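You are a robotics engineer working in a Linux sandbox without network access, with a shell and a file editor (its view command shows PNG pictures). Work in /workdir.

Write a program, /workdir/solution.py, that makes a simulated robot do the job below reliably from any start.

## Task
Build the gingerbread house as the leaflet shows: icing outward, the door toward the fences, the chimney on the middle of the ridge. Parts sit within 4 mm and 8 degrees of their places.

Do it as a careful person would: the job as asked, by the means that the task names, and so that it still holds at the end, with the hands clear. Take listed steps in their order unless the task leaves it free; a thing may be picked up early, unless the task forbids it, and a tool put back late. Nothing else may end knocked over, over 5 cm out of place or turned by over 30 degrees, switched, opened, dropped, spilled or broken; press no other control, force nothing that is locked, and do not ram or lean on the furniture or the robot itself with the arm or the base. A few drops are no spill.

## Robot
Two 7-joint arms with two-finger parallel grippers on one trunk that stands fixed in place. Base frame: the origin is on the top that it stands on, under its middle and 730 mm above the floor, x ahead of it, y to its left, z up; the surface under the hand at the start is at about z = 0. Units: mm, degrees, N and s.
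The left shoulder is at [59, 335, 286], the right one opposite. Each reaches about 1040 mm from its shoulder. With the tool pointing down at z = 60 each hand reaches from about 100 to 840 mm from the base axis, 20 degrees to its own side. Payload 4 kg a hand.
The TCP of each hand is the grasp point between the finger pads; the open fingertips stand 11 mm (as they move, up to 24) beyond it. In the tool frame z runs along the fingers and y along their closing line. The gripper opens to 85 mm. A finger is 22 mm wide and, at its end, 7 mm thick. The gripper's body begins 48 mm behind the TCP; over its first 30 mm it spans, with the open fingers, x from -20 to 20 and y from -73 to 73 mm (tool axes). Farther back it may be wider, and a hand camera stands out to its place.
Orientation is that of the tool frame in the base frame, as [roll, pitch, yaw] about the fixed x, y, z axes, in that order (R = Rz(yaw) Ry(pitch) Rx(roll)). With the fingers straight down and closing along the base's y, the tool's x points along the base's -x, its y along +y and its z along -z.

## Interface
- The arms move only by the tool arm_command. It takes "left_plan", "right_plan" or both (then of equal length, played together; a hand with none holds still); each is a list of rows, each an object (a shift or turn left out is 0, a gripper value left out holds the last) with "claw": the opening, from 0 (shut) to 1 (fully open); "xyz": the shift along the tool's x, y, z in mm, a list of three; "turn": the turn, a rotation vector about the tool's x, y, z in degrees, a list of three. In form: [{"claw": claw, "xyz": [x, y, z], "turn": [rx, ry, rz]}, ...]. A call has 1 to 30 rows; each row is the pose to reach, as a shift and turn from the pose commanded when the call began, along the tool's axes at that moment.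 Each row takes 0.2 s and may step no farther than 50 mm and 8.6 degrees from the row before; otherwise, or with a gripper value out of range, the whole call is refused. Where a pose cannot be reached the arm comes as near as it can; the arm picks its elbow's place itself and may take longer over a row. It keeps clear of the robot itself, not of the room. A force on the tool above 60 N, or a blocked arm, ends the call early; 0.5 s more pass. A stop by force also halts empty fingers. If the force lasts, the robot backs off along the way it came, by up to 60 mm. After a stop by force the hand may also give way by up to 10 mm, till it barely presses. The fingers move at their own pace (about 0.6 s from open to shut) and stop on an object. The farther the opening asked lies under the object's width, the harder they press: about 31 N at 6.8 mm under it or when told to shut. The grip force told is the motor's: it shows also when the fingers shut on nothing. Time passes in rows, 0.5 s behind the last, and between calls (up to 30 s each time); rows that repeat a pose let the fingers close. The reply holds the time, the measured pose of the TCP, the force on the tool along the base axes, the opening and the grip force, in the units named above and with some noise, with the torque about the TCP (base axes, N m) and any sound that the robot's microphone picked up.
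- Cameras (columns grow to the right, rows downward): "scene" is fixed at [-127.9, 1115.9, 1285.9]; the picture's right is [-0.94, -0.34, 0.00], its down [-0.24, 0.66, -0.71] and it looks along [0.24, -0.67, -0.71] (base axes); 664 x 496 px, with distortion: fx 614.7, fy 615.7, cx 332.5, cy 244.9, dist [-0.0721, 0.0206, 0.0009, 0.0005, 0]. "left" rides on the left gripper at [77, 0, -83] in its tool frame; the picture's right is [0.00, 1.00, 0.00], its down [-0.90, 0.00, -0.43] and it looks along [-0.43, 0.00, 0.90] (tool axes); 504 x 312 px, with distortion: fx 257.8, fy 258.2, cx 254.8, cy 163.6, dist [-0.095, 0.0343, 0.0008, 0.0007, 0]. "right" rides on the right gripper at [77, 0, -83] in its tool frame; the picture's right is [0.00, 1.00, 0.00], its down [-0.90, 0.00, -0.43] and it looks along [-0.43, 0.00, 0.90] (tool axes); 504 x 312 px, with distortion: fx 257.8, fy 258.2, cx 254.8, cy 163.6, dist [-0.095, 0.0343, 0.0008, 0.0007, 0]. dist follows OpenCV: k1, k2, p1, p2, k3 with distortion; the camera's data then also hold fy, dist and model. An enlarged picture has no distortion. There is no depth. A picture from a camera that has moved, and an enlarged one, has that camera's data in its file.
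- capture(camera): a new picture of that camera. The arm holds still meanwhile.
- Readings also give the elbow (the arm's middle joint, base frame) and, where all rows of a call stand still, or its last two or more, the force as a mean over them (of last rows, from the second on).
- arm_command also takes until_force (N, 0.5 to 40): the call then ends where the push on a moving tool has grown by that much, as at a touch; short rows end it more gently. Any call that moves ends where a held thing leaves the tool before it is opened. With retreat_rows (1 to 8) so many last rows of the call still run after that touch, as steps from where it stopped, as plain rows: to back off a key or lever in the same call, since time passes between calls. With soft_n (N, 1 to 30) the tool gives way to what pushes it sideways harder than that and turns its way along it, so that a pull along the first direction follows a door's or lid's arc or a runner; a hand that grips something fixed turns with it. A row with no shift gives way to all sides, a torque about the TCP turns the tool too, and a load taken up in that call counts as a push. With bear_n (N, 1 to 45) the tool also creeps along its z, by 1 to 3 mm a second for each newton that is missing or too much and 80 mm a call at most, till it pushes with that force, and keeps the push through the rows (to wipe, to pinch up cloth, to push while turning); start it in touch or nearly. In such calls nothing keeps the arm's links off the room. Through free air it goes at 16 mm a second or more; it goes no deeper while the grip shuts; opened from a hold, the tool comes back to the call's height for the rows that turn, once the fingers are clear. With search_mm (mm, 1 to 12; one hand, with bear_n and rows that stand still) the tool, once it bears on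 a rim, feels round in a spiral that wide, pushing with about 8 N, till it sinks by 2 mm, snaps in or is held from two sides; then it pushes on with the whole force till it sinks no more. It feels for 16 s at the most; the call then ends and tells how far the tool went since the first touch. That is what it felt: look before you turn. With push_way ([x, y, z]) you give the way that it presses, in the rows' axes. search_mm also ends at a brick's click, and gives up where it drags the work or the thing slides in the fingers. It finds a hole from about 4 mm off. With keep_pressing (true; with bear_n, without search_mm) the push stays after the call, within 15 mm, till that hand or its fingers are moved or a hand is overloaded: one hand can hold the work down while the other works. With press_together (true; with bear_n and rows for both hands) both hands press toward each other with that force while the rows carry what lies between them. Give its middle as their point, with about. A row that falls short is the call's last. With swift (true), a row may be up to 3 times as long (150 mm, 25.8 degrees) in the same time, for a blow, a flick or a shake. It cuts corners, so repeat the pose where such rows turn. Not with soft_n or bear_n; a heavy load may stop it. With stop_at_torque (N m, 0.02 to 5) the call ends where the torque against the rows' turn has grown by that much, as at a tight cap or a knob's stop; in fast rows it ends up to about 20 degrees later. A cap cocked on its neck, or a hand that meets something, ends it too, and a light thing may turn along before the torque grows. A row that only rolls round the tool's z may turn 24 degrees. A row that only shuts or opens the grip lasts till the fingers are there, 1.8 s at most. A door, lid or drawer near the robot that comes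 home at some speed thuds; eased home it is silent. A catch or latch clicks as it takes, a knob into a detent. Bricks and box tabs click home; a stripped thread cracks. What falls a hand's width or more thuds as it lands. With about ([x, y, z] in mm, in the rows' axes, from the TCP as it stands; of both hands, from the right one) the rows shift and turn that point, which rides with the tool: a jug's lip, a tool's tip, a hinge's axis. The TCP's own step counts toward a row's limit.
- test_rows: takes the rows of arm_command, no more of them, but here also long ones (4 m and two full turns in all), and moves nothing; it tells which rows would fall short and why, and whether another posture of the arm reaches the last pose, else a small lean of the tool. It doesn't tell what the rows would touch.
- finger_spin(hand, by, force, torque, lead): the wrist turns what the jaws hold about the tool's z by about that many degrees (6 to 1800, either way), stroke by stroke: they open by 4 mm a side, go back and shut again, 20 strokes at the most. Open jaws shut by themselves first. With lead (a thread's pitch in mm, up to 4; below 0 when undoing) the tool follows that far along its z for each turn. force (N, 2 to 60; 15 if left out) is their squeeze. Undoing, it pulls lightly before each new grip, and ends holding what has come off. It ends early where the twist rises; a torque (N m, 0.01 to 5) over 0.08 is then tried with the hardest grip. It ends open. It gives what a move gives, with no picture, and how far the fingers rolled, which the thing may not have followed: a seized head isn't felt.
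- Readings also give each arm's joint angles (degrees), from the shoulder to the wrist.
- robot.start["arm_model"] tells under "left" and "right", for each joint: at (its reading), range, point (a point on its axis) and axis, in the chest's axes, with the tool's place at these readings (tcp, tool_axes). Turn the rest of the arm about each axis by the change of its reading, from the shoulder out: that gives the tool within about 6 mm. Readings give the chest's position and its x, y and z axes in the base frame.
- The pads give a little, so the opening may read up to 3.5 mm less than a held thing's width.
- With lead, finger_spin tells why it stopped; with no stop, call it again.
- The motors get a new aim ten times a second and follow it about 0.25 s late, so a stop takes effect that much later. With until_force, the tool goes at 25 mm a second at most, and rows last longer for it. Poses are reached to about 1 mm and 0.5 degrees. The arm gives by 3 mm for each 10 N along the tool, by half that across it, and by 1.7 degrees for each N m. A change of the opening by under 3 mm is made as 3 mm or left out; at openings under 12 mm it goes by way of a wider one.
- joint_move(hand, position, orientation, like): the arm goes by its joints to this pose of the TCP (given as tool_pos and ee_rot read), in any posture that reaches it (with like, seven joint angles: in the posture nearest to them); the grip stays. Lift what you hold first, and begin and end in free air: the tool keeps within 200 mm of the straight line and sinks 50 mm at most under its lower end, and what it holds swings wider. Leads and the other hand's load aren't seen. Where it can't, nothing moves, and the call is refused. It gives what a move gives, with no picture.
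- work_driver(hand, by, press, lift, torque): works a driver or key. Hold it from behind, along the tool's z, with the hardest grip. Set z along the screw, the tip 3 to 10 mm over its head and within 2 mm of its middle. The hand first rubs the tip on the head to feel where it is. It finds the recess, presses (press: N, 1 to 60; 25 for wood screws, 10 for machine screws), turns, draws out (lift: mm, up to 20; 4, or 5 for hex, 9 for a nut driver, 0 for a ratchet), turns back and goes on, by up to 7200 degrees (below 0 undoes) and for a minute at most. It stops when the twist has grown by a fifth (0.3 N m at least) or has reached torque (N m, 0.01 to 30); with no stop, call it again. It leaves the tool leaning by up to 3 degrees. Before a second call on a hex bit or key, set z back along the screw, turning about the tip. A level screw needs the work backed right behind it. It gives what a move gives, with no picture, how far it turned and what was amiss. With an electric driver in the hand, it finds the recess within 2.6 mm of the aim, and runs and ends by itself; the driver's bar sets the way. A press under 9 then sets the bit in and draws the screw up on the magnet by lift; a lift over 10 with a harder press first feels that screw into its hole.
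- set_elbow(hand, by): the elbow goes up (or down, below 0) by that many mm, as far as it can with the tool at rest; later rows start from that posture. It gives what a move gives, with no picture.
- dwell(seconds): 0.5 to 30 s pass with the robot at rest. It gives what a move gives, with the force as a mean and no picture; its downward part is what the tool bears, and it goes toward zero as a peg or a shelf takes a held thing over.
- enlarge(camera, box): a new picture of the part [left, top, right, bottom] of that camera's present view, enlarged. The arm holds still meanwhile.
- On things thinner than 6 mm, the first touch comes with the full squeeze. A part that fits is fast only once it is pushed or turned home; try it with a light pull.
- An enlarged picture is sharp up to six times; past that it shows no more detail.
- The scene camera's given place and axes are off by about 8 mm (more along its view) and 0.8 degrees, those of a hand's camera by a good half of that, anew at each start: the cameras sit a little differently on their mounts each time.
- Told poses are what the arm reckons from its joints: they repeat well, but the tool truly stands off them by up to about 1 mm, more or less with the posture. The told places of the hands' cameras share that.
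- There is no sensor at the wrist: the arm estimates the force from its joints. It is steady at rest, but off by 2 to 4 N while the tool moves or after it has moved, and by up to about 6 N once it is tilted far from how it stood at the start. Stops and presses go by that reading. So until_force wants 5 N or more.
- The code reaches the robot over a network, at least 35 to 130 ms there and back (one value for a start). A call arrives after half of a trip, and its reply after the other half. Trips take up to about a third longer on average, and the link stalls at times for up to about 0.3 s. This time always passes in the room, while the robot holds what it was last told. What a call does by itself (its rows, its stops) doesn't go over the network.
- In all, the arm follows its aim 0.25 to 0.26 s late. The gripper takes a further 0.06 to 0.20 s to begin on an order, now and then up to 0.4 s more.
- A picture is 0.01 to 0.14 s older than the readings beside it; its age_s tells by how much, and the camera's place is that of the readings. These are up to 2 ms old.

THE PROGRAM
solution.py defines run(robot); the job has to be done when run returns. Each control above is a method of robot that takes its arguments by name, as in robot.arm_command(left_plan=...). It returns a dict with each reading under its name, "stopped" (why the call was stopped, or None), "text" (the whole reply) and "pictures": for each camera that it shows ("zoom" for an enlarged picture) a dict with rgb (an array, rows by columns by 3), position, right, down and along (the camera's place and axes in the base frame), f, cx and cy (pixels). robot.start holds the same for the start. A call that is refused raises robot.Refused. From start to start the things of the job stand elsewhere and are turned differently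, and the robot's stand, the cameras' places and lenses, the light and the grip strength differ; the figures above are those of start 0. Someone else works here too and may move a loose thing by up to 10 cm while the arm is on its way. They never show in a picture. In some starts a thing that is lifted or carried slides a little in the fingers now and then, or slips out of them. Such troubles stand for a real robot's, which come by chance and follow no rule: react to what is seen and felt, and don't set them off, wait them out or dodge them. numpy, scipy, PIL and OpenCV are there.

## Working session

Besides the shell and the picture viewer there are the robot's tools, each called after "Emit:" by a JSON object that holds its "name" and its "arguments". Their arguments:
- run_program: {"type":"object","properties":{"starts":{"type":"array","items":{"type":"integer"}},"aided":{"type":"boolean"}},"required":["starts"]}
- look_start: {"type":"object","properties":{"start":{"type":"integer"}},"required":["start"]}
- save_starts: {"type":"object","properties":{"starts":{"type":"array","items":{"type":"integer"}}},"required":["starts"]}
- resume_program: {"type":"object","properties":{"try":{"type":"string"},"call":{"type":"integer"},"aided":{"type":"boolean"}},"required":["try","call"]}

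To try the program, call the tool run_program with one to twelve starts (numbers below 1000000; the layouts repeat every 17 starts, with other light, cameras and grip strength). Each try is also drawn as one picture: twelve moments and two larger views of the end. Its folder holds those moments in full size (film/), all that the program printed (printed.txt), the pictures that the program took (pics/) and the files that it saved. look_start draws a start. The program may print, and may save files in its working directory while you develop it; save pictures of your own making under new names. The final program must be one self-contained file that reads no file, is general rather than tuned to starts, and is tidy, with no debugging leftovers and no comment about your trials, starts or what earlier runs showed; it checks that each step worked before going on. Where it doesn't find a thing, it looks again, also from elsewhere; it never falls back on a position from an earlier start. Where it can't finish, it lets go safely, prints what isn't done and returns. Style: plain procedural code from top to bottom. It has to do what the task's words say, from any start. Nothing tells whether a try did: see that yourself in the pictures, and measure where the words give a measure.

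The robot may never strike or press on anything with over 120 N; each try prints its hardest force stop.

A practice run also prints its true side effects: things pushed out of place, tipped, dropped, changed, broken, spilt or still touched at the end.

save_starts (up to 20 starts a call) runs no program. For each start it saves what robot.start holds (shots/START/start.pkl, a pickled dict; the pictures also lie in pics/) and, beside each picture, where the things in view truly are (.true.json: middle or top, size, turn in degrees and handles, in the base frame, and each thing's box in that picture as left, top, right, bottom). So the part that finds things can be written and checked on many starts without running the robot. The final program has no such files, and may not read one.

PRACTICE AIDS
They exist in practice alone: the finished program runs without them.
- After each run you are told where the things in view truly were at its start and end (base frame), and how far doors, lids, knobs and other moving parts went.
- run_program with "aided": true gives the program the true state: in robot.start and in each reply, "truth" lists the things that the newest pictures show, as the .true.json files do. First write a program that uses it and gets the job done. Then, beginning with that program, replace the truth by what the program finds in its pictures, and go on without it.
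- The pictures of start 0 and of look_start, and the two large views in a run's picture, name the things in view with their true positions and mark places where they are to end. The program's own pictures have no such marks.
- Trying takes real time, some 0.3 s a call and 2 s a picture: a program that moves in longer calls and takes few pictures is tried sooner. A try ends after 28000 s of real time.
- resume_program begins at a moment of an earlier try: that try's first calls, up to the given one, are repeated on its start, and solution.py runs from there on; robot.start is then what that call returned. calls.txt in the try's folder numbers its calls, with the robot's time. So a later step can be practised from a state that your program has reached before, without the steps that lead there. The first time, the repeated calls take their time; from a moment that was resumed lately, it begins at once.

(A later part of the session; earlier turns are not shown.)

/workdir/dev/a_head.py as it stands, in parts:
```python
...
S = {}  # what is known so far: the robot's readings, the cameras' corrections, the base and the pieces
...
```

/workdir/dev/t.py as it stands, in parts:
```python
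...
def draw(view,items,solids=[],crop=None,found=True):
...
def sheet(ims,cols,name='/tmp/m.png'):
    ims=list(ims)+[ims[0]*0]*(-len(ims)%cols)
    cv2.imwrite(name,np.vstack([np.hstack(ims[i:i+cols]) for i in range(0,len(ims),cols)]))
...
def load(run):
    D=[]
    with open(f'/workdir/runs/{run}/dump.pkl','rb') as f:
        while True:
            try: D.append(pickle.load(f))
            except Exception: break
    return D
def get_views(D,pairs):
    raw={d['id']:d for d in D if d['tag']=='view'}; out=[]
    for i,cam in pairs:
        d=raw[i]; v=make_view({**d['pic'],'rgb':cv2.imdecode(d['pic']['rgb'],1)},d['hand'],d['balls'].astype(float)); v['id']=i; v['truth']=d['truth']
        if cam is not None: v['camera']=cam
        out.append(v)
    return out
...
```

```bash
cd /workdir && cat dev/g_build.py
```

```text
# ---------------------------------------------------------------- grips and ways

def grips(point, yaws, leans, depth, width, cost=0., top=np.eye(4)):
    """Grips from a piece's top whose fingertips end `depth` beyond a point; at yaw 0 they close along its y."""
    return [dict(pose=shift(*point) @ top @ turn(z=yaw) @ turn(y=180 + lean) @ shift(z=depth - fingertip(width)),
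                 width=width, cost=cost + abs(lean) / 20) for yaw in yaws for lean in leans]


def face_grips(z, depth, asides=(0,)):
    """Grips on the faces of a standing plate, so far to the side of its middle."""
    return [g for y in asides for g in grips((0, y, z), FACES, (*SLIGHT, 8, -8), depth, 7, abs(y) / 8)]


def edge_grips(y, z, yaw, width):
    """Grips on the edges of a plate that lies on either face."""
    return [g for side, mirror, lean, short in product((1, -1), (1, -1) if y else [1], (0, 15, -15), (0, 1.5))
            for g in grips((-2 * side, y * mirror, z), (yaw * mirror * side, yaw * mirror * side + 180), [lean],
                           -abs(lean) / 7 - short, width, 3 + 3.5 * short, turn(y=90 * side))]


def chimney_grips(z, leans, depth, cost):
    """Grips on either pair of the chimney's sides; the upper ones meet its cap, which is wider."""
    cap = 2.5 * (z > 20)
    return (grips((0, 0, z), FACES, leans, depth, 26 + cap, cost)
            + grips((0, 0, z), ENDS, leans, depth, 32 + cap, cost + .5))


FACES, ENDS, ROUND = (90, 270), (0, 180), range(0, 360, 30)
SLIGHT, ABOVE, ASIDE = (0, 15, -15, 30, -30), (0, 20, -20, 45, -45), (60, -60, 75, -75, 90, -90)
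BELOW = (*range(90, 160, 10), 180, *range(-150, -80, 10))
GABLE = face_grips(103, 19)
GRIPS = {
    'door gable': GABLE,
    'window gable': GABLE,
    'wall': face_grips(52, 19, (0, 14, -14)) + edge_grips(25, 36.5, 90, 73),
    'roof': grips((0, 0, 16), ROUND, [0], 6.5, 21) + grips((0, 0, 17), ROUND, [20, -20], 3.5, 21, 4),
    'chimney': (chimney_grips(31, ABOVE, 10, 0) + chimney_grips(39, ABOVE, 6, 2) + chimney_grips(35, ASIDE, 4, 0)
                + chimney_grips(35, ASIDE, -3, 2) + chimney_grips(14, BELOW, 3, 0) + chimney_grips(14, BELOW, -5, 2)
                + [g for x, (depth, cost) in product((90, -90), ((-2, 2), (-5, 4)))
                   for g in grips((0, 0, 23.5), ENDS, np.arange(-45, 46, 7.5), depth, 47, cost, turn(x=x))]),
    'fir': face_grips(60, 19) + edge_grips(0, 4, 0, 18),
    'lamp': grips((0, 0, 67.3), ROUND, (0, -20, -45), 12, 17) + grips((0, 0, 30), ROUND, (90, -90), 3.5, 9.5),
    'fence': face_grips(32, 11, (0, 7, -7, 12, -12, 20, -20)) + edge_grips(22, 20, 90, 40) + edge_grips(0, 14, 0, 70),
}

# The last poses on the way into place, as shifts and turns from it. A wall goes down between the gables at a slant.
SLOT = [(0, 0, 18, 0, 0, 0), (0, 0, 0, 0, 0, 0)]
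WAYS = {'wall': [(0, 0, 20, 0, 0, 25), *SLOT], 'roof': [(-2.5, 0, 4, 0, 0, 0), (-.5, 0, .4, 0, 0, 0)],
        'chimney': [(0, 0, 7, 0, 0, 0), (0, 0, .5, 0, 0, 0)]}
# For plates, candy and ever wider blocks: the width up to which a row holds, the least and the most force that will
# do, and the mm under the width to ask in turn.
SQUEEZES = [(10, 2, 15, (.8, 1, 1, 1.2, 1.4, 1.7, 2.2, 3)), (22, 5, 15, (3, 3.5, 4, 5, 6)), (30, 4, 24, (3.9, 7.4)),
            (38, 4, 24, (4.4, 8.3)), (55, 4, 24, (5.4, 10)), (85, 4, 24, (7, 12))]
SQUASH = .005  # the share of its width by which a piece gives for each newton of the grip
ATTEMPTS = 8
NUDGES = [(0, 0), (1, 0), (-1, 0), (0, 1.1), (0, -1.1), (1.8, .8), (-1.8, -.8)]


def goal_of(piece):
    return S['base'] @ piece['goal']


def way_in(piece):
    return [goal_of(piece) @ step_of(d) for d in WAYS.get(piece['kind'], SLOT)]


def taking(hand, piece, grip):
    """The room for taking a piece with a grip, and the tool's poses before, at and after that."""
    at, solids, wide = piece['T'] @ grip['pose'], standing(piece), hand_balls(min(grip['width'] + 16, 85))
    before = stand_off(hand, at, -at[:3, 2], wide, standing()) if room_along(hand, [at], wide, solids) > 0 else None
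    if before is None:
        return -99., None
    ways = [piece['T'][:3, 2]] if upright(piece['kind'], piece['T']) else [UP] + [-at[:3, 2]] * (at[2, 2] < -.7).item()
    room, best = room_along(hand, [before, at], wide, solids), (-99., None)
    for way in ways:
        after = stand_off(hand, at, way, loaded(grip['width'], piece['kind'], inv(grip['pose'])), solids)
        lifting = -99. if after is None else min(room, room_along(hand, [at, after], hand_balls(grip['width']), solids))
        if lifting > best[0] + 1:
            best = lifting, [before, at, after]
    return best


def setting(hand, piece, way, in_hand, width):
    """The room for setting a held piece down along a way, and the tool's poses over it, on it and after it."""
    kind, solids, wide = piece['kind'], standing(piece), hand_balls(min(width + 12, 85))
    poses = [T @ inv(in_hand) for T in way]
    hover = stand_off(hand, poses[0], UP, loaded(width, kind, in_hand), solids)
    away = stand_off(hand, poses[-1], -poses[-1][:3, 2], wide, solids + solids_of(kind, way[-1]))
    if hover is None or away is None:
        return -99., None
    room = min(room_along(hand, [hover, *poses], hand_balls(width), solids),
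               room_along(hand, [poses[-1], away], wide, solids))
    return room, [hover, *poses, away]


def roomiest(options, room_of):
    """Of options that begin with a cost, the one whose room is worth most (8 mm are enough) less its cost."""
    best, score = None, -np.inf
    for option in sorted(options, key=lambda o: o[0]):
        if 8 - option[0] <= score:
            break
        room = room_of(*option[1:])
        worth = np.interp(room, [.5, 4, 8], [-8, 4, 8]) - option[0]
        if room > .5 and worth > score:
            best, score = option[1:], worth
    return best


def best_way_round(hand, piece, way, in_hand, width):
    """Of the like ways round in which a held piece may be set down, the best as a pose in the hand; or None."""
    now, options = np.array(S['reading'][hand + '_joint angles']), []
    for same in MODELS[piece['kind']]['same']:
        q = joints_for(hand, way[-1] @ inv(in_hand @ same))
        options += [(np.abs(q - now).max() / 150, in_hand @ same)] if q is not None else []
    best = roomiest(options, lambda held: setting(hand, piece, way, held, width)[0])
    return best and best[0]


def swept(T, opening, back):
    """Balls for the room that a gripper needs to draw back from a pose."""
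    return np.vstack([moved_balls(T @ shift(z=-d), hand_balls(min(opening, 85))) for d in np.arange(0, back + 1, 6)])


def offers(hand, kind, giving, taking_over):
    """Poses of a piece, the low ones first, in which two grips on it lean down alike, each from its own side."""
    a, b = giving[:3, 2], taking_over[:3, 2]
    level = Rotation.align_vectors([-UP, [0, -SIDE[hand], 0]], unit(np.array([a + b - .05 * giving[:3, 0], a - b])))[0]
    level = turn(*level.as_rotvec(degrees=True)) @ shift(*-MODELS[kind]['mid'])
    for height in np.linspace(40, 260, 1500):
        spot = put(S['base'], [*S['dice'].uniform([-90, -240], [60, 240]), height])
        yield shift(*spot) @ turn(*S['dice'].normal(0, [15, 25, 30])) @ level


def meeting(hand, piece, in_hand, width):
    """A grip with which the other hand can take a held piece over and set it down, and where that can be; or None."""
    other, kind, solids, options = OTHER[hand], piece['kind'], standing(piece), []
    holding, leaving = swept(inv(in_hand), width, 0), swept(inv(in_hand), width + 12, 48)
    for grip in GRIPS[kind]:
        gap = min(ball_gap(holding, swept(grip['pose'], grip['width'] + 12, 48)).min(),
                  ball_gap(leaving, swept(grip['pose'], grip['width'], 0)).min())
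        options += [(grip['cost'] - min(gap, 12) / 2, grip)] if gap > 3 else []
    load, bare = loaded(width, kind, in_hand), hand_balls(85)
    for _, grip in sorted(options, key=lambda o: o[0]):
        if best_way_round(other, piece, way_in(piece), inv(grip['pose']), grip['width']) is None:
            continue
        for T in offers(hand, kind, inv(in_hand), grip['pose']):
            giver, taker = T @ inv(in_hand), T @ grip['pose']
            q, r = forward(hand, giver), forward(other, taker)
            if (q is not None and r is not None and gaps(hand, [q], load, solids)[0] > 25
                    and ball_gap(arm_at(hand, q, bare[-8:]), arm_at(other, r, bare[-8:])).min() > 25
                    and room_along(other, [taker, taker @ shift(z=-60)], bare, solids) > 25
                    and room_along(hand, [giver, giver @ shift(z=-60)], load, solids) > 25):
                return grip, T
    return None


def choose_grip(piece):
    """The hand and grip that take a piece to its place, or else to where the other hand can take it over; or None."""
    firsts, options = [], []
    for hand, grip in product(SIDE, GRIPS[piece['kind']]):
        q = joints_for(hand, piece['T'] @ grip['pose'])
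        if q is None:
            continue
        cost = grip['cost'] + (hand != nearer_hand(piece['T'][:3, 3]))
        firsts.append((cost + max(q[1], 30) / 20 + abs(q[6]) / 150, hand, grip))
        for same in MODELS[piece['kind']]['same']:
            r = joints_for(hand, goal_of(piece) @ same @ grip['pose'])
            if r is not None:
                effort = cost + np.abs(q - r).max() / 150 + max(q[1], r[1], 30) / 20
                options.append((effort, hand, grip, inv(same @ grip['pose'])))

    def direct(hand, grip, in_hand):
        room = taking(hand, piece, grip)[0]
        return room if room < .5 else min(room, setting(hand, piece, way_in(piece), in_hand, grip['width'])[0])

    def handed_over(hand, grip):
        room = taking(hand, piece, grip)[0]
        return room if room > .5 and meeting(hand, piece, inv(grip['pose']), grip['width']) else -99.

    best = roomiest(options, direct) or roomiest(firsts, handed_over)
    return best and best[:2]


# ---------------------------------------------------------------- handling

def squeeze(hand, piece, grip):
    """Grips a piece evenly, a plate lightly and a block firmly, short of what dents it. Tells whether that worked."""
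    width = grip['width'] * np.linalg.norm((piece['dent'] @ grip['pose'])[:3, 1])
    least, most, unders = next(row[1:] for row in SQUEEZES if width < row[0])
    for _ in range(3):
        aside = apart(tool(hand), piece['T'] @ grip['pose'])[1]
        if abs(aside) > .4:
            glide(hand, S['aim'][hand] @ shift(y=aside))
    for under in unders:
        jaws(hand, width - under)
        if least < S['reading'][hand + '_grasp_force'] < most:
            return S['reading'][hand + '_opening'] < width + 3
        jaws(hand, width + 8)
    return False


def hold(hand, piece, width):
    """Notes how a piece sits in the fingers, and whether their opening shows that it has been pressed thinner."""
    in_hand, opening = inv(tool(hand)) @ piece['T'], S['reading'][hand + '_opening']
    piece.update({'in hand': in_hand, 'width': width, 'opening': opening})
    thickness = (opening + .3) / width + SQUASH * S['reading'][hand + '_grasp_force']
    if .6 < thickness < .96 and piece['kind'] != 'lamp':
        piece['dent'] = inv(in_hand) @ np.diag([1, thickness, 1, 1]) @ in_hand
    S['held'][hand] = piece


def holder():
    """The hand that holds a piece, or None."""
    return next(iter(S['held']), None)


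def let_go(hand, width):
    S['held'].pop(hand, None)
    jaws(hand, width + 4)
    jaws(hand, width + 12)


def still_there(hand, piece, views):
    """Sees from where the hand is that a loose piece has not been moved, and refines its pose."""
    kind, T, solids = piece['kind'], piece['T'] @ piece['dent'], standing(piece)
    view = close_up(hand, kind, T)
    seen, share, count = fit(kind, T, [view], solids, (2, 2, 2, 2, 2, 2), (4, 2.5, 1.5))
    gone = agreement(kind, T, [view], solids, share) < .25 or np.linalg.norm(middle(kind, seen) - middle(kind, T)) > 5
    if gone and count > 15 and not upright(kind, T):
        return False
    views.append(view)
    piece['T'] = fit(kind, T, views, solids, (3, 3, 3, 3, 3, 3), (2.5, 1.5, 1.5))[0] @ inv(piece['dent'])
    return True


def close_in(hand, at):
    """Moves the open fingers onto the line of a grip and then along it. Tells whether they got there."""
    glide(hand, at @ shift(z=apart(at, S['aim'][hand])[2]))
    return glide(hand, at, 4, True) or np.linalg.norm(apart(at, tool(hand))[:3]) < 2.5


def pick(piece, views):
    """Takes a piece that some views show and lifts it clear."""
    choice = choose_grip(piece)
    if not choice:
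        raise Hitch('there is no room to take it')
    hand, grip = choice
    before, at, after = taking(hand, piece, grip)[1]
    jaws(hand, grip['width'] + 16)
    claim(hand, [before, at, after], riding_on(hand))
    travel(hand, before)
    if not still_there(hand, piece, views):
        raise Hitch('it has been moved')
    if not (close_in(hand, piece['T'] @ grip['pose']) and still_there(hand, piece, views)
            and squeeze(hand, piece, grip)):
        jaws(hand, grip['width'] + 16)
        glide(hand, before)
        raise Hitch('the fingers missed it')
    hold(hand, piece, grip['width'])
    piece['taken from'] = piece['T']
    glide(hand, shift(*after[:3, 3] - at[:3, 3]) @ S['aim'][hand], 6)


def watch(piece):
    """Views of a piece from both hands, tied to the base."""
    return [anchored(close_up(hand, piece['kind'], piece['T']), standing()) for hand in SIDE]


def measure_held(hand, piece):
    """Measures how a piece sits in the fingers; it may have slid or swung in them, and it is squashed a little."""
    T, squash = tool(hand), np.diag([1, 1 - SQUASH * S['reading'][hand + '_grasp_force'], 1, 1])
    pads, roll = T @ shift(z=12), 6 if piece['kind'] == 'lamp' else 1.5
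    slips = [(slide, swing) for swing in (0, 9, -9, 20, -20, 35, -35) for slide in (0, 8, 16)]
    starts = [shift(z=-slide) @ pads @ turn(y=swing) @ shift(z=-12) @ squash @ piece['in hand']
              for slide, swing in slips]
    seen, sure = best_fit(piece, starts, watch(piece), (4, 1, 5, roll, 8, roll), pads)
    if sure < .35:
        raise Hitch('it cannot be made out in the fingers')
    piece['in hand'] = step_of(apart(T @ squash, seen))
    piece['T'] = T @ piece['in hand']


def present(hand, piece, poses, watched):
    """Carries a piece to the first of some poses of the tool, brings the other camera up, and measures the piece."""
    claim(hand, poses, riding_on(hand))
    travel(hand, poses[0])
    jaws(OTHER[hand], 85)
    hiding = np.vstack([STAND, arm_at(hand, joints_for(hand, watched), hand_balls(piece['width']))])
    own_eye = eye_of(hand, watched)[:3, 3]
    look_at(OTHER[hand], piece['kind'], watched @ piece['in hand'], standing(piece), [own_eye], hiding)
    measure_held(hand, piece)


def hand_over(hand, piece):
    """Passes a piece to the other hand, which can set it down."""
    other, found = OTHER[hand], meeting(hand, piece, piece['in hand'], piece['width'])
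    if not found:
        raise Hitch('there is no way to set it down')
    grip, offered = found[0], found[1] @ inv(piece['in hand'])
    present(hand, piece, [offered], offered)
    S['claimed'][hand] = []
    before = piece['T'] @ grip['pose'] @ shift(z=-60)
    jaws(other, grip['width'] + 12)
    travel(other, before)
    measure_held(hand, piece)
    if not (close_in(other, piece['T'] @ grip['pose']) and squeeze(other, piece, grip)):
        jaws(other, grip['width'] + 12)
        glide(other, before)
        raise Hitch('the other hand missed it')
    width = piece['width']
    hold(other, piece, grip['width'])
    try:
        let_go(hand, width)
    finally:
        jaws(hand, width + 12)
        glide(hand, S['aim'][hand] @ shift(z=-60), 6)
    measure_held(other, piece)


def line_up(hand, piece, target, slack):
    """Brings a held piece to a pose by sight, if it can to within slack (mm across, mm along, degrees)."""
    for _ in range(3):
        T = target @ inv(piece['in hand'])
        if np.linalg.norm(apart(target, piece['T'])[3:]) < .5:
            T = shift(*tool(hand)[:3, 3] - S['aim'][hand][:3, 3] + target[:3, 3] - piece['T'][:3, 3]) @ S['aim'][hand]
        free = glide(hand, T, 4, True)
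        measure_held(hand, piece)
        d = apart(target, piece['T'])
        excess = np.array([np.linalg.norm(d[:2]), abs(d[2]), np.linalg.norm(d[3:])]) - slack
        if excess.max() < 0 or not free:
            break
    return excess.max() < 1.5


def sink(hand, piece, above, goal):
    """Lowers a piece that is lined up above its goal, into a slot in two goes. Tells whether it got down."""
    out = unit(above[:3, 3] - goal[:3, 3])

    def height():
        return (piece['T'][:3, 3] - goal[:3, 3]) @ out

    for level in (9.5, 0) if height() > 14 else [0]:
        glide(hand, along_way(S['aim'][hand], out, level - height()), 2, True)
        measure_held(hand, piece)
        if height() > level + 2:
            return False
    return True


def place(hand, piece, way):
    """Carries a piece over the start of a way and sets it down along that, while the other hand's camera watches."""
    in_hand = best_way_round(hand, piece, way, piece['in hand'], piece['width'])
    if in_hand is None:
        raise Hitch('there is no room to set it down')
    piece['in hand'], piece['T'] = in_hand, tool(hand) @ in_hand
    poses = setting(hand, piece, way, in_hand, piece['width'])[1]
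    present(hand, piece, poses, poses[-3])
    room, poses = setting(hand, piece, way, piece['in hand'], piece['width'])
    if room < -1:
        raise Hitch('it has turned too far in the fingers')
    way_back = [poses[0]]
    glide(hand, poses[0])
    for T in way[:-2]:
        if not line_up(hand, piece, T, (1.5, 3, 2)):
            break
        way_back.append(S['aim'][hand])
    else:
        for nudge in NUDGES:
            if not line_up(hand, piece, way[-2] @ shift(*nudge), (.7, 1.2, .9)):
                break
            above = S['aim'][hand]
            if sink(hand, piece, *way[-2:]):
                let_go(hand, piece['width'])
                glide(hand, S['aim'][hand] @ shift(z=apart(*poses[-2:])[2]), 6)
                return
            glide(hand, above, 4)
            measure_held(hand, piece)
    for T in way_back[::-1]:
        glide(hand, T, 4)
    raise Hitch('it does not go in')


def put_back(hand, piece):
    place(hand, piece, [shift(z=height) @ piece['taken from'] for height in (18, .5)])


def lay_down(hand, piece):
    """Lets go of a piece where it was taken from, or else on what lies under it."""
    try:
        put_back(hand, piece)
    except Hitch:
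        start, drop = S['aim'][hand], 0
        while room_along(hand, [shift(z=-drop - 2) @ start], riding_on(hand), standing(piece)) > 0:
            drop += 2
        glide(hand, shift(z=-drop) @ start, 6, True)
        let_go(hand, piece['width'])
        glide(hand, S['aim'][hand] @ shift(z=-50), 6)


def off_place(piece):
    """How far a piece is from its place, in mm and degrees."""
    kind, goal = piece['kind'], goal_of(piece)
    turned = min(np.linalg.norm(apart(goal @ same, piece['T'])[3:]) for same in MODELS[kind]['same'])
    return (np.linalg.norm(middle(kind, goal) - middle(kind, piece['T'])),
            angle(goal[:3, 2], piece['T'][:3, 2]) if kind == 'lamp' else turned)


def sits_right(piece, views, spare):
    """Measures a piece that has been set down, which may have tipped since, and judges it with mm to spare."""
    starts = [piece['T'] @ turn(x, y) for x, y in ((0, 0), (0, 10), (0, -10), (10, 0), (-10, 0))]
    piece['T'], sure = best_fit(piece, starts, views, (3, 3, 3, 8, 8, 4))
    distance, turned = off_place(piece)
    return sure > .35 and distance < 4 - spare and turned < 8 - 2 * spare


# ---------------------------------------------------------------- the job

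def make_pieces():
    """The pieces in the leaflet's order, with their places on the base."""
    sides = (('left', 1), ('right', -1))
    rows = [('door gable', 'door gable', shift(-15.1, 0, -14)),
            ('window gable', 'window gable', shift(85, 0, -14) @ turn(z=180))]
    rows += [(name + ' wall', 'wall', shift(35, 56.5 * s, -14) @ turn(z=-90 * s)) for name, s in sides]
    rows += [(name + ' roof', 'roof', shift(35, 35.6 * s, 84) @ turn(x=-40 * s) @ turn(z=90 * s)) for name, s in sides]
    rows += [('chimney', 'chimney', shift(35, 0, 112.5))]
    rows += [(name + ' fir', 'fir', shift(-50, 98 * s, -14)) for name, s in sides]
    rows += [('lamp', 'lamp', shift(-53, 40, -14))]
    rows += [(name + ' fence', 'fence', shift(-87, 55 * s, -14)) for name, s in sides]
    return [{'name': name, 'kind': kind, 'goal': goal, 'T': None, 'last seen': goal, 'rack': [], 'dent': np.eye(4),
             'done': False} for name, kind, goal in rows]


def begin(robot):
    S.clear()
    S.update(robot=robot, reading=robot.start, pieces=make_pieces(), held={}, dice=np.random.default_rng(1))
    S['aim'] = {hand: tool(hand) for hand in SIDE}
    S['jaws'] = {hand: 85 for hand in SIDE}
    S['claimed'] = {hand: [] for hand in SIDE}
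    S['mount'] = {hand: np.zeros(6) for hand in SIDE}
    S['balance'] = {hand: np.ones(3, np.float32) for hand in SIDE}
    S['strays'] = {hand: [] for hand in SIDE}
    S['eye'] = {hand: inv(tool(hand)) @ view_of(hand, robot.start['pictures'][hand])['told'] for hand in SIDE}


def get_bearings():
    """Finds the base, calibrates both hand cameras on it, and finds the pieces."""
    S['base'] = find_base()
    S['unseen'] = True
    S['bases'], views = {}, []
    for hand in ('right', 'left'):
        park(OTHER[hand])
        S['bases'][hand] = calibrate_camera(hand)
        views += survey(hand)
    S['base'] = between(*S['bases'].values(), .5)
    take_stock(views)
    S['unseen'] = False


def near_place(piece):
    return piece['T'] is not None and not holder() and off_place(piece)[0] < 10


def try_piece(piece, spare):
    """Brings a piece to its place, unless a closer look shows it there already. Tells whether it sits right."""
    if not holder():
        views = locate(piece)
        if near_place(piece) and sits_right(piece, [anchored(view, standing()) for view in views], spare):
            return True
        pick(piece, views)
    if best_way_round(holder(), piece, way_in(piece), piece['in hand'], piece['width']) is None:
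        hand_over(holder(), piece)
    place(holder(), piece, way_in(piece))
    return sits_right(piece, watch(piece), spare)


def fit_in(piece):
    """Tries a piece until it sits right, every other time with a fresh grip."""
    for attempt in range(ATTEMPTS):
        try:
            if holder() and attempt % 2 == 0:
                put_back(holder(), piece)
            piece['done'] = try_piece(piece, 1.7 if attempt < 2 else 1)
        except Hitch as hitch:
            print('%s: %s' % (piece['name'], hitch))
        S['claimed'] = {hand: [] for hand in SIDE}
        if piece['done']:
            return
    if not near_place(piece):
        raise Hitch('giving up at the ' + piece['name'])


def inspect():
    """Looks at the house from all round; pieces that no longer sit right count as not done."""
    views, centre = [], put(S['base'], [0, 0, 50])
    for hand in SIDE:
        park(OTHER[hand])
        jaws(hand, 85)
        for around, rise in ((-35, 45), (-115, 35)):
            look_along(hand, centre, around * SIDE[hand], rise, 340)
            views.append(anchored(snap(hand, centre, 125), standing()))
    for piece in S['pieces']:
        piece['done'] = piece['done'] and sits_right(piece, views, .7)


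def run(robot):
    """Builds the four walls and inspects them, then builds the rest and inspects it all, mending what is amiss."""
    begin(robot)
    try:
        get_bearings()
        for stage in (S['pieces'][:4], S['pieces']):
            for _ in range(3):
                for piece in stage:
                    if not piece['done']:
                        fit_in(piece)
                inspect()
                if all(piece['done'] for piece in stage):
                    break
    except Hitch as hitch:
        print(hitch)
    try:
        for hand, piece in list(S['held'].items()):
            lay_down(hand, piece)
        for hand in SIDE if 'base' in S else []:
            park(hand)
    except Hitch as hitch:
        print(hitch)
    undone = [p['name'] for p in S['pieces'] if not p['done']]
    print('Not done: ' + ', '.join(undone) if undone else 'The house is built.')
```

```bash
cd /workdir && cat dev/z_log.py && cat dev/t.py | head -101
```

```text
# ================================================================ development logging
import pickle as _pk, time as _tm, traceback as _tb
np.set_printoptions(precision=1, suppress=True, linewidth=200)
_L = {'f': None, 'truth': [], 'views': [], 'n': 0}
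_NAME = {'wall': 'gingerbread wall', 'fir': 'gingerbread fir', 'fence': 'gingerbread fence', 'roof': 'gingerbread roof',
         'chimney': 'gingerbread chimney', 'lamp': 'candy lamp', 'base': 'slotted base'}
def _log(*a):
    if _L['f'] is None: _L['f'] = open('log.txt', 'w'); _L['t0'] = _tm.time(); _L['d'] = open('dump.pkl', 'wb')
    print('%4.0f' % S['reading']['t'], *a, file=_L['f'], flush=True)
def _dump(tag, **k):
    if _L['f'] is None: _log('')
    _pk.dump(dict(tag=tag, t=S['reading']['t'], **k), _L['d']); _L['d'].flush()
def _state():
    return {k: v for k, v in S.items() if k not in ('robot', 'reading')}
def _true(kind, T):
    c = [t for t in _L['truth'] if t['name'] == _NAME.get(kind, kind)]
    if not c or T is None: return ''
    t = min(c, key=lambda t: np.linalg.norm(middle(kind, T) - t['centre']))
    return 'true %s yaw %.0f tilt %.0f err %s' % ([int(x) for x in t['centre']], t['yaw'], t['tilt'], middle(kind, T) - t['centre'])
def _pose(kind, T):
    return '%s %s' % (middle(kind, T), Rotation.from_matrix(T[:3, :3]).as_euler('xyz', degrees=True))
class _Robot:
    def __init__(s, r): s.r, s.start, s.Refused = r, r.start, r.Refused
    def __getattr__(s, name):
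        def call(**k):
            try: out = getattr(s.r, name)(**k)
            except s.r.Refused as e:
                _log('REFUSED', name, str(e)[:200]); raise
            _L['n'] += 1
            if out.get('truth'): _L['truth'] = out['truth']
            extra = [l for l in out.get('text', '').split('\n') if l.startswith(('heard', 'hardest', 'stopped'))]
            extra = [l for l in extra if not l.startswith('hardest') or l != _L.get('hard')]
            for l in extra:
                if l.startswith('hardest'): _L['hard'] = l
            if extra: _log('  #%d' % _L['n'], name, [l[:110] for l in extra])
            return out
        return call
def _wrap(name):
    def deco(f):
        old = globals()[name]
        globals()[name] = lambda *a, **k: f(old, *a, **k)
    return deco
@_wrap('make_view')
def _(old, picture, hand, balls):
    v = old(picture, hand, balls); v['id'] = len(_L['views']); _L['views'].append(0)
    _dump('view', id=v['id'], hand=hand, balls=balls.astype(np.float32), pic={**picture, 'rgb': cv2.imencode('.png', picture['rgb'])[1]}, truth=_L['truth'])
    return v
@_wrap('best_fit')
def _(old, piece, starts, views, slack, about=None):
    used = []; kind = piece['kind']
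    T, sure = old(piece, (used.append(s) or s for s in starts), views, slack, about); starts = used
    _dump('fit', name=piece['name'], kind=kind, starts=starts, views=[(v['id'], v['camera']) for v in views], slack=slack, about=about, T=T, sure=sure, state=_state())
    _L['fit'] = 'v%s n%d sure %.2f moved %s' % ([v['id'] for v in views], len(starts), sure, apart(starts[0], T))
    return T, sure
@_wrap('calibrate')
def _(old, hand, views, base):
    b, share = old(hand, views, base); _log('calibrate', hand, '%.2f' % share, S['mount'][hand], apart(np.eye(4), b), _true('base', b)); return b, share
@_wrap('take_stock')
def _(old, views):
    _dump('stock', views=[(v['id'], v['camera']) for v in views], state=_state())
    old(views)
    for p in S['pieces']: _log('stock', p['name'], p['T'] is not None and _pose(p['kind'], p['T']))
@_wrap('likely')
def _(old, kind, rests, views, region):
    _dump('likely', kind=kind, views=[(v['id'], v['camera']) for v in views], state=_state())
    out = old(kind, rests, views, region); _log('  likely', kind, ['%.2f %s' % (r, middle(kind, T).round().astype(int)) for r, T in out[:4]]); return out
@_wrap('confirm')
def _(old, piece, T):
    out = old(piece, T); _log('  confirm', bool(out), _L.get('fit'), _true(piece['kind'], piece['T'] if out else T)); return out
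@_wrap('choose_grip')
def _(old, piece):
    r = old(piece)
    if r: Z = piece['T'] @ r[1]['pose']; _log('  grip', r[0], 'w', r[1]['width'], 'lean %.0f yaw %.0f' % (angle(r[1]['pose'][:3, 2], -UP), np.degrees(np.arctan2(Z[1, 0], Z[0, 0]))))
    return r
@_wrap('still_there')
def _(old, hand, piece, views):
    T = piece['T']; out = old(hand, piece, views); _log('  still', out, 'v%d' % (len(_L['views']) - 1), apart(T, piece['T']), _true(piece['kind'], piece['T'])); return out
@_wrap('squeeze')
def _(old, hand, piece, grip):
    _L['sq'] = []; a = apart(tool(hand), piece['T'] @ grip['pose'])[1]; out = old(hand, piece, grip)
    _log('  squeeze', out, grip['width'], 'aside %.1f>%.1f' % (a, apart(tool(hand), piece['T'] @ grip['pose'])[1]), *_L['sq'][::2]); return out
@_wrap('jaws')
def _(old, hand, opening):
    old(hand, opening); _L.setdefault('sq', []).append('%.1f:%.1f/%.1f' % (opening, S['reading'][hand + '_opening'], S['reading'][hand + '_grasp_force']))
@_wrap('measure_held')
def _(old, hand, piece):
    try: old(hand, piece)
    finally: _log('    held', _L.get('fit'), '| goal', apart(goal_of(piece) @ min(MODELS[piece['kind']]['same'], key=lambda s: np.linalg.norm(apart(goal_of(piece) @ s, piece['T'])[3:])), piece['T']), _true(piece['kind'], piece['T']))
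@_wrap('line_up')
def _(old, hand, piece, target, slack):
    out = old(hand, piece, target, slack); _log('  lined', out, apart(target, piece['T'])); return out
@_wrap('sink')
def _(old, hand, piece, above, goal):
    out = old(hand, piece, above, goal); _log('  sink', piece['name'], out, apart(goal, piece['T']), S['reading'][hand + '_grasp_force']); return out
@_wrap('hand_over')
def _(old, hand, piece):
    _log('  HANDOVER', piece['name'], 'call', _L['n']); return old(hand, piece)
@_wrap('inspect')
def _(old):
    _log('== inspect call', _L['n']); _dump('piece', name='inspect', call=_L['n'], state=_state()); return old()
@_wrap('sits_right')
def _(old, piece, views, spare):
    out = old(piece, views, spare); _log('  sits', piece['name'], out, np.array(off_place(piece)), _L.get('fit'), _true(piece['kind'], piece['T'])); return out
@_wrap('fit_in')
def _(old, piece):
    _log('==', piece['name'], 'call', _L['n'], 'real %.0f' % (_tm.time() - _L['t0'])); _dump('piece', name=piece['name'], call=_L['n'], state=_state()); return old(piece)
_init = Hitch.__init__
def _hitch(self, *a): _log('  HITCH', *a); _init(self, *a)
Hitch.__init__ = _hitch
@_wrap('run')
def _(old, robot):
    try: old(_Robot(robot))
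    except Exception:
        _log('CRASH', _tb.format_exc()); raise
    _log('END', [p['name'] for p in S['pieces'] if not p['done']], 'real %.0f' % (_tm.time() - _L['t0']))
@_wrap('let_go')
def _(old, hand, width):
    f = lambda: ' '.join('%.1f/%.1f' % (S['reading'][h + '_opening'], S['reading'][h + '_grasp_force']) for h in SIDE)
    a = f()
    try: old(hand, width)
    finally: _log('  let go', hand, a, '>', f())
import sys, pickle, time
src=''.join(open('/workdir/dev/'+f).read() for f in ('a_head.py','b_model.py','c_see.py','d_arm.py','e_move.py','f_find.py','g_build.py'))
exec(compile(src,'sol','exec'))
np.set_printoptions(precision=2,suppress=True,linewidth=180)
def reset():
    S['mount']={h:np.zeros(6) for h in SIDE}; S['balance']={h:np.ones(3,np.float32) for h in SIDE}
def views_of(s):
    V=pickle.load(open(f'/workdir/runs/008_start{s}/views.pkl','rb')); out=[]
    for x in V:
        S['reading']=x['reading']; v=make_view(x['pic'],x['hand'],np.vstack([arm_balls(h) for h in SIDE]+[STAND])); v['tag']=x['tag']; v['truth']=x['truth']; v['zoom']='dist' not in x['pic']; out.append(v)
    return out
KIND={'door gable':'door gable','window gable':'window gable','gingerbread wall':'wall','gingerbread fir':'fir','gingerbread fence':'fence','gingerbread roof':'roof','gingerbread chimney':'chimney','candy lamp':'lamp','slotted base':'base'}
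def true_parts(views):
    out={}
    for v in views:
        for t in v['truth']:
            k=KIND.get(t['name'])
            if k: out[(k,tuple(t['centre']))]=t
    res=[]
    for (k,c),t in out.items():
        if k=='base': T=shift(c[0],c[1],34)
        elif k in('roof','chimney'): T=shift(*c)@turn(z=t['yaw'])@(turn(z=90) if k=='chimney' else np.eye(4))@shift(*-MODELS[k]['mid'])
        else: T=shift(c[0]+(2 if k=='door gable' else 0),c[1],12)
        res.append((k,T,t))
    return res
def draw(view,items,solids=[],crop=None,found=True):
    im=view['image'][...,::-1].copy(); pts=[]
    z=1
    for kind,T in items:
        rows=match(kind,T,view,solids,1.5)
        if not len(rows): continue
        px=project(view['K'],view['camera'],put(T,rows[:,:3]))[0]; e=misses(rows,T,view['K'],view['camera']); pts.append(np.c_[px,e,rows[:,7]])
    if not pts: return im if not crop else np.zeros((crop,crop,3),np.uint8)
    pts=np.vstack(pts); o=np.zeros(2)
    if crop:
        c=(pts[:,:2].max(0)+pts[:,:2].min(0))/2; h=np.ptp(pts[:,:2],axis=0).max()/2*1.15+10; z=crop/2/h; o=c-h
        im=cv2.warpAffine(im,np.array([[z,0,-o[0]*z],[0,z,-o[1]*z]]),(crop,crop),flags=cv2.INTER_CUBIC)
    for u,w,e,s in pts:
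        col=(255,0,255) if s<.1 else (0,255,0) if abs(e)<.5 else (255,255,0) if e>0 else (255,0,0)
        cv2.circle(im,(int((u-o[0])*z*16),int((w-o[1])*z*16)),20,col,-1,cv2.LINE_AA,4)
    return im
def sheet(ims,cols,name='/tmp/m.png'):
    ims=list(ims)+[ims[0]*0]*(-len(ims)%cols)
    cv2.imwrite(name,np.vstack([np.hstack(ims[i:i+cols]) for i in range(0,len(ims),cols)]))
def prepared(s):
    reset(); V=views_of(s); P=true_parts(V); B=[T for k,T,t in P if k=='base'][0]
    for h in SIDE:
        vs=[v for v in V if v['hand']==h and v['tag'] in('over','cal')]
        white_balance(h,vs,B)
        b,sh=calibrate(h,vs,B)
        for v in V:
            if v['hand']==h: v['camera']=v['told']@step_of(S['mount'][h])
    return V,P,B
def rack(k,T):
    w={'door gable':60,'window gable':60,'wall':45,'fence':35,'fir':9,'lamp':5}[k]
    s=block(oblong(-10,10,-w-7,w+7),0,14,WHITE,0); return (s,T@s['at'])
def all_solids(P,skip=None):
    return [x for kk,TT,t in P if TT is not skip for x in solids_of(kk,TT)]+[rack(kk,TT) for kk,TT,t in P if kk not in('base','roof','chimney')]
def why(hand,q,riding,solids,robot):
    b=arm_at(hand,q,riding); G=[room_gap(b),solid_gap(b,solids),ball_gap(b,robot)]
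    return ' '.join('%s %.0f(#%d/%d at %s)'%(n,g.min(),g.argmin(),len(riding),b[g.argmin(),:3].round().astype(int).tolist()) for n,g in zip(('room','solid','robot'),G) if g.min()<28)
def why_route(hand,T):
    start,end=np.array(S['reading'][hand+'_joint angles']),joints_for(hand,T)
    scene=riding_on(hand),standing(S['held'].get(hand)),rest_of_robot(hand)
    print('route',hand,start.round(),end.round(),tool(hand)[:3,3],T[:3,3]); print(' first',why(hand,start,*scene),'| last',why(hand,end,*scene))
    first,last=gaps(hand,[start,end],*scene)
    for height in [0,*range(120,540,80)]:
        raised=[joints_for(hand,shift(z=height-P[2,3])@P) for P in (tool(hand),T) if P[2,3]<height-15]
        if any(q is None for q in raised): print('  ',height,'no ik'); continue
        stops=[start,*raised,end]
        path=np.vstack([np.linspace(a,b,int(np.abs(b-a).max()/2.5)+2) for a,b in zip(stops,stops[1:])])
        need=np.minimum(np.minimum(first+.6*np.abs(path-start).max(1),last+.6*np.abs(path-end).max(1))-4,25)
        g=gaps(hand,path,*scene)-need; i=g.argmin(); print('  ',height,'%d/%d need %.0f'%(i,len(path),need[i]),why(hand,path[i],*scene))
def load(run):
    D=[]
    with open(f'/workdir/runs/{run}/dump.pkl','rb') as f:
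        while True:
            try: D.append(pickle.load(f))
            except Exception: break
    return D
def get_views(D,pairs):
    raw={d['id']:d for d in D if d['tag']=='view'}; out=[]
    for i,cam in pairs:
        d=raw[i]; v=make_view({**d['pic'],'rgb':cv2.imdecode(d['pic']['rgb'],1)},d['hand'],d['balls'].astype(float)); v['id']=i; v['truth']=d['truth']
        if cam is not None: v['camera']=cam
        out.append(v)
    return out
def fit_of(D,vid):
    d=[d for d in D if d['tag']=='fit' and vid in [i for i,_ in d['views']]][-1]
    S.update(d['state']); V=get_views(D,d['views'])
    ps=[p for p in S['pieces'] if p['kind']==d['kind'] and p['T'] is not None]
    piece=min(ps,key=lambda p:np.linalg.norm(p['T'][:3,3]-d['starts'][0][:3,3])) if ps else None
    if piece and np.linalg.norm(piece['T'][:3,3]-d['starts'][0][:3,3])>30: piece=None
    return d,V,standing(piece)
def show(run,vids,size=480,cols=4,base=False):
    D=load(run); ims=[]
    for vid in vids:
        d,V,sol=fit_of(D,vid)
        for v in V:
            im=draw(v,[(d['kind'],d['T'])],sol,size); cv2.putText(im,'%d %s'%(v['id'],v['hand']),(3,14),0,.5,(0,255,0),1); ims.append(im)
    sheet(ims,cols)
```

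```bash
cd /workdir && grep -h -H "calibrate" runs/0[3-5]*/log.txt | awk '{print $1,$4,$5,$0}' | sed -E 's/runs\/([0-9]+_start[0-9]+)\/log.txt:/\1/g' | awk '{print $3, $0}' | sort | cut -c1-40,60-230 | head -14; grep -h "calibrate" runs/0[3-5]*/log.txt | wc -l; ls runs/051_start4009 | head -20; sed -n 1,6p runs/051_start4009/log.txt | cut -c1-220
```

```text
0.84 051_start4009 right 0.84 051_start4ight 0.84 [ 1.7 -1.2  1.6  0.  -0.5  0.7] [280.2  19.4  37.   -0.    0.   -0.7] true [282, 20, 23] yaw -90 tilt 0 err [-1.8 -0.6  3. ]
0.85 032_start197 left 0.85 032_start197 0.85 [ -1.8   2.4 -12.5   0.1  -0.6   0.2] [331.1 -29.8  35.9   0.   -0.   -0.4] true [332, -30, 23] yaw -90 tilt 0 err [-0.9  0.2  1.9]
0.87 049_start3026 right 0.87 049_start3ight 0.87 [-2.1  1.4 -2.1 -0.5 -0.   0. ] [331.9 -30.   34.3   0.    0.   -0.2] true [332, -30, 23] yaw -90 tilt 0 err [-0.1  0.   0.3]
0.91 049_start3043 left 0.91 049_start30ft 0.91 [-1.9 -3.7 -1.6  0.8 -0.   0. ] [331.9 -29.8  33.6   0.   -0.   -0.2] true [332, -30, 23] yaw -90 tilt 0 err [-0.   0.2 -0.4]
0.92 032_start192 left 0.92 032_start192 0.92 [ 3.   5.  -5.9 -0.2  0.2 -0.3] [282.2 -30.   34.6  -0.   -0.   -0.1] true [282, -30, 23] yaw -90 tilt 0 err [0.2 0.  0.6]
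0.92 036_start2016 right 0.92 036_start2ight 0.92 [ 2.9  1.7  6.7 -0.2 -0.4 -0. ] [331.9 -29.7  33.6   0.    0.   -0.3] true [332, -30, 23] yaw -90 tilt 0 err [-0.1  0.3 -0.4]
0.94 032_start237 right 0.94 032_start23ht 0.94 [-1.4 -1.9  0.7 -0.  -0.1 -0. ] [331.9  19.2  34.8  -0.    0.    0.1] true [332, 20, 23] yaw -90 tilt 0 err [-0.1 -0.8  0.8]
0.94 047_start2016 right 0.94 047_start2ight 0.94 [ 3.   1.6  7.1 -0.2 -0.4 -0. ] [332.  -29.7  33.3   0.   -0.   -0.3] true [332, -30, 23] yaw -90 tilt 0 err [ 0.   0.3 -0.7]
0.96 032_start192 right 0.96 032_start19ht 0.96 [ -0.6  -2.1 -12.5   0.2  -0.   -0.3] [281.9 -30.2  35.4  -0.   -0.    0.5] true [282, -30, 23] yaw -90 tilt 0 err [-0.1 -0.2  1.4]
0.96 036_start3009 right 0.96 036_start3ight 0.96 [-1.5  0.7 -3.5  0.3 -0.   0.4] [330.8 -29.7  33.9  -0.    0.   -0.1] true [332, -30, 23] yaw -90 tilt 0 err [-1.2  0.3 -0.1]
0.96 047_start3009 right 0.96 047_start3ight 0.96 [-1.5  0.6 -3.5  0.3  0.   0.3] [330.8 -29.8  33.8  -0.    0.    0. ] true [332, -30, 23] yaw -90 tilt 0 err [-1.2  0.2 -0.2]
0.96 048_start3048 right 0.96 048_start3ight 0.96 [ 1.9  0.9  1.4 -0.2  0.  -0.3] [281.7 -30.4  34.9  -0.    0.    0. ] true [282, -30, 23] yaw -90 tilt 0 err [-0.3 -0.4  0.9]
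0.96 051_start4009 left 0.96 051_start40ft 0.96 [ 2.2 -2.4 -4.2 -0.1  0.1 -0. ] [281.9  19.7  33.6  -0.    0.   -0.3] true [282, 20, 23] yaw -90 tilt 0 err [-0.1 -0.3 -0.4]
0.97 036_start2007 left 0.97 036_start20ft 0.97 [ 0.4 -3.1 -2.   0.1 -0.3 -0.1] [332.  -30.1  33.9   0.   -0.   -0.1] true [332, -30, 23] yaw -90 tilt 0 err [ 0.  -0.1 -0.1]
60
calls.txt
dump.pkl
film
film.png
log.txt
pics
printed.txt
solution.py
   0 
  34 calibrate right 0.84 [ 1.7 -1.2  1.6  0.  -0.5  0.7] [280.2  19.4  37.   -0.    0.   -0.7] true [282, 20, 23] yaw -90 tilt 0 err [-1.8 -0.6  3. ]
  78 calibrate left 0.96 [ 2.2 -2.4 -4.2 -0.1  0.1 -0. ] [281.9  19.7  33.6  -0.    0.   -0.3] true [282, 20, 23] yaw -90 tilt 0 err [-0.1 -0.3 -0.4]
  99   likely roof ['4.76 [221 323  25]', '2.28 [ 201 -249   26]', '0.24 [432 287  23]', '0.05 [456 320  20]']
  99   likely wall ['2.22 [ 363 -242   48]', '2.05 [362 279  48]', '0.51 [ 295 -195   48]', '0.41 [295 233  49]']
  99   likely door gable ['3.99 [421 289  76]', '0.37 [ 159 -430   76]', '0.32 [ 159 -201   76]', '0.22 [382 267  76]']
```

```bash
cd /workdir && cat > dev/c1.py <<'E'
exec(open('/workdir/dev/t.py').read())
D=load('051_start4009')
st=[d for d in D if d['tag']=='stock'][0]; S.update(st['state'])
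raw=[d for d in D if d['tag']=='view']
print([(d['id'],d['hand']) for d in raw[:30]])
ids=[d['id'] for d in raw if d['hand']=='right'][2:7]; print(ids)
V=get_views(D,[(i,None) for i in ids])
ims=[draw(v,[('base',S['bases']['right'])],[],520) for v in V]
sheet(ims,3)
E
python3 dev/c1.py
```

```text
[(0, 'left'), (1, 'right'), (2, 'left'), (3, 'right'), (4, 'left'), (5, 'right'), (6, 'left'), (7, 'right'), (8, 'right'), (9, 'right'), (10, 'right'), (11, 'right'), (12, 'right'), (13, 'right'), (14, 'right'), (15, 'right'), (16, 'right'), (17, 'right'), (18, 'right'), (19, 'left'), (20, 'left'), (21, 'left'), (22, 'left'), (23, 'left'), (24, 'left'), (25, 'left'), (26, 'left'), (27, 'left'), (28, 'left'), (29, 'left')]
[5, 7, 8, 9, 10]
```

```bash
cd /workdir && sed -i 's/\[2:7\]/[4:9]/' dev/c1.py && python3 dev/c1.py | tail -1; head -12 runs/051_start4009/calls.txt | cut -c1-120
```

```text
[8, 9, 10, 11, 12]
1 2.3 s arm_command
2 3.9 s arm_command
3 4.0 s capture
4 4.1 s capture
5 6.6 s arm_command
6 8.0 s arm_command
7 8.0 s capture
8 8.1 s capture
9 11.3 s joint_move
10 15.2 s joint_move
11 18.9 s joint_move
12 19.0 s capture
```

View /tmp/m.png

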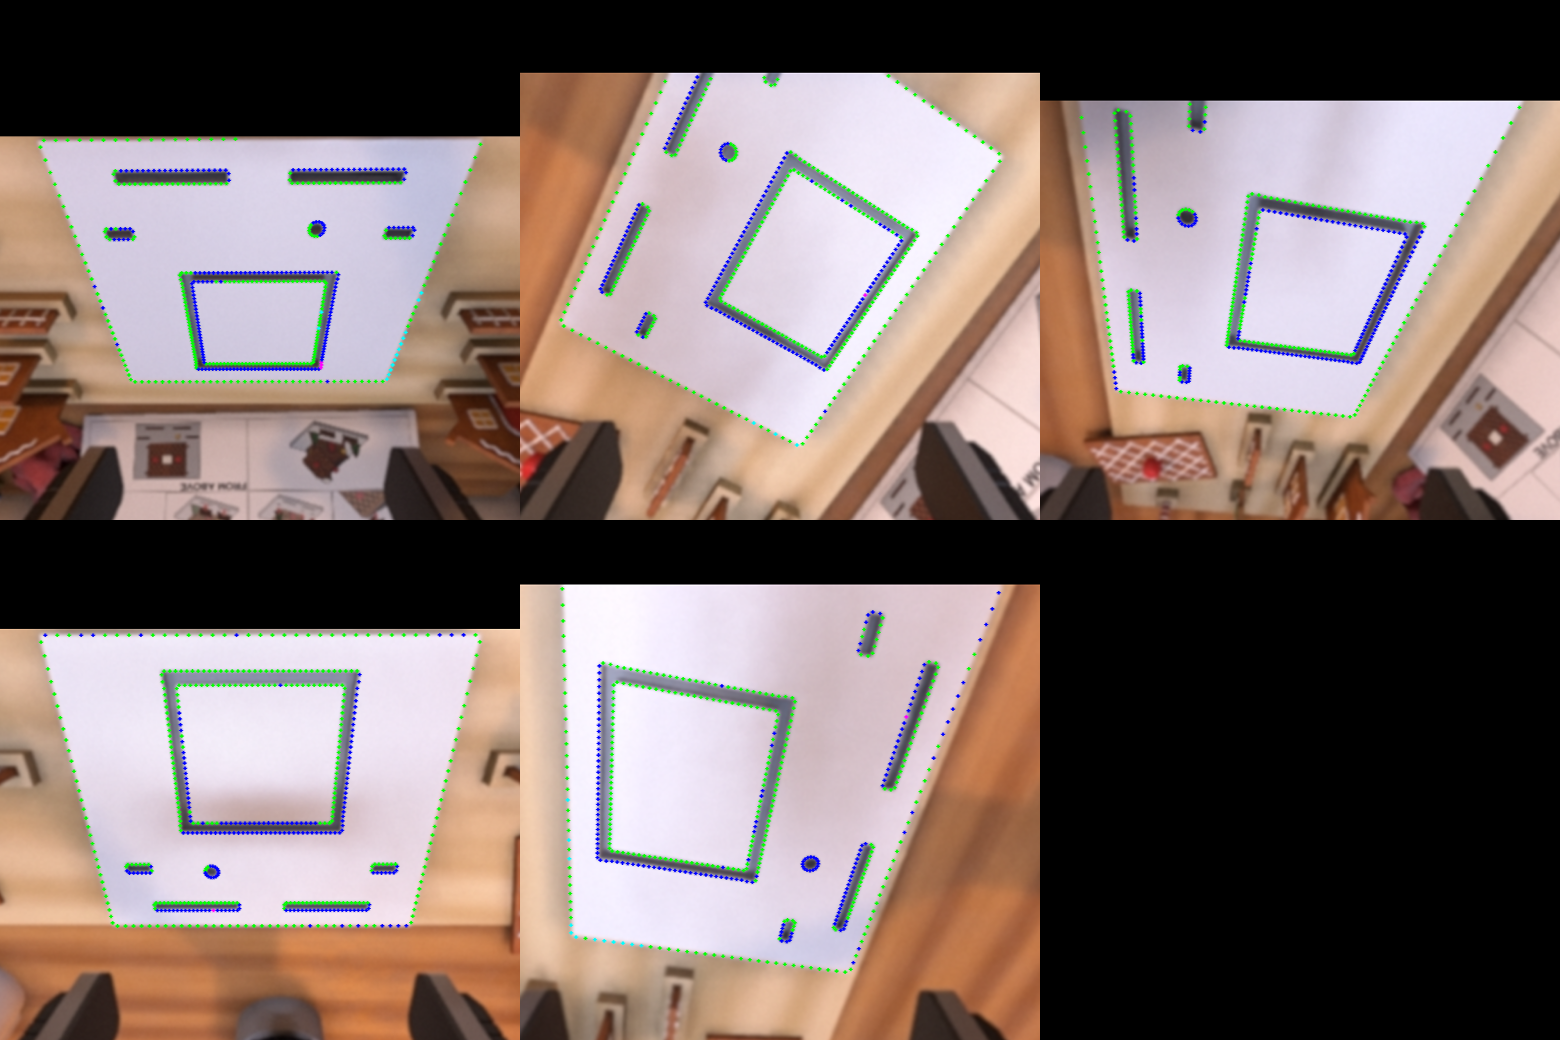

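```bash
cd /workdir && ls runs/*/dump.pkl | wc -l; du -sh runs; cat > dev/c2.py <<'E'
# collects calibration views of all aided runs
exec(open('/workdir/dev/t.py').read())
import glob
out={}
for f in sorted(glob.glob('/workdir/runs/0[3-5]*/dump.pkl')):
    run=f.split('/')[-2]; D=[]
    with open(f,'rb') as fh:
        while True:
            try: d=pickle.load(fh)
            except Exception: break
            D.append(d)
            if d['tag']=='stock': break
    if not D or D[-1]['tag']!='stock': continue
    st=D[-1]; sv=[i for i,_ in st['views']]; raw={d['id']:d for d in D if d['tag']=='view'}
    for hand,first in (('right',sv[0]),('left',sv[6])):
        ids=list(range(first-5,first))
        if any(raw[i]['hand']!=hand for i in ids): print('odd',run); continue
        tr=[t for i in ids for t in raw[i]['truth'] if t['name']=='slotted base']
        if not tr: continue
        out[(run.split('_')[1],hand)]=dict(run=run,raw=[raw[i] for i in ids],true=tr[0]['centre'],mount=st['state']['mount'][hand],base=st['state']['bases'][hand],balance=st['state']['balance'][hand],survey=[raw[i] for i in sv if raw[i]['hand']==hand])
pickle.dump(out,open('/workdir/dev/cal.pkl','wb')); print(len(out), {tuple(v['true']) for v in out.values()})
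E
python3 dev/c2.py
```

```text
120
15G	runs
42 {(282.0, -30.0, 23.0), (332.0, -30.0, 23.0), (332.0, 20.0, 23.0), (282.0, 20.0, 23.0)}
```

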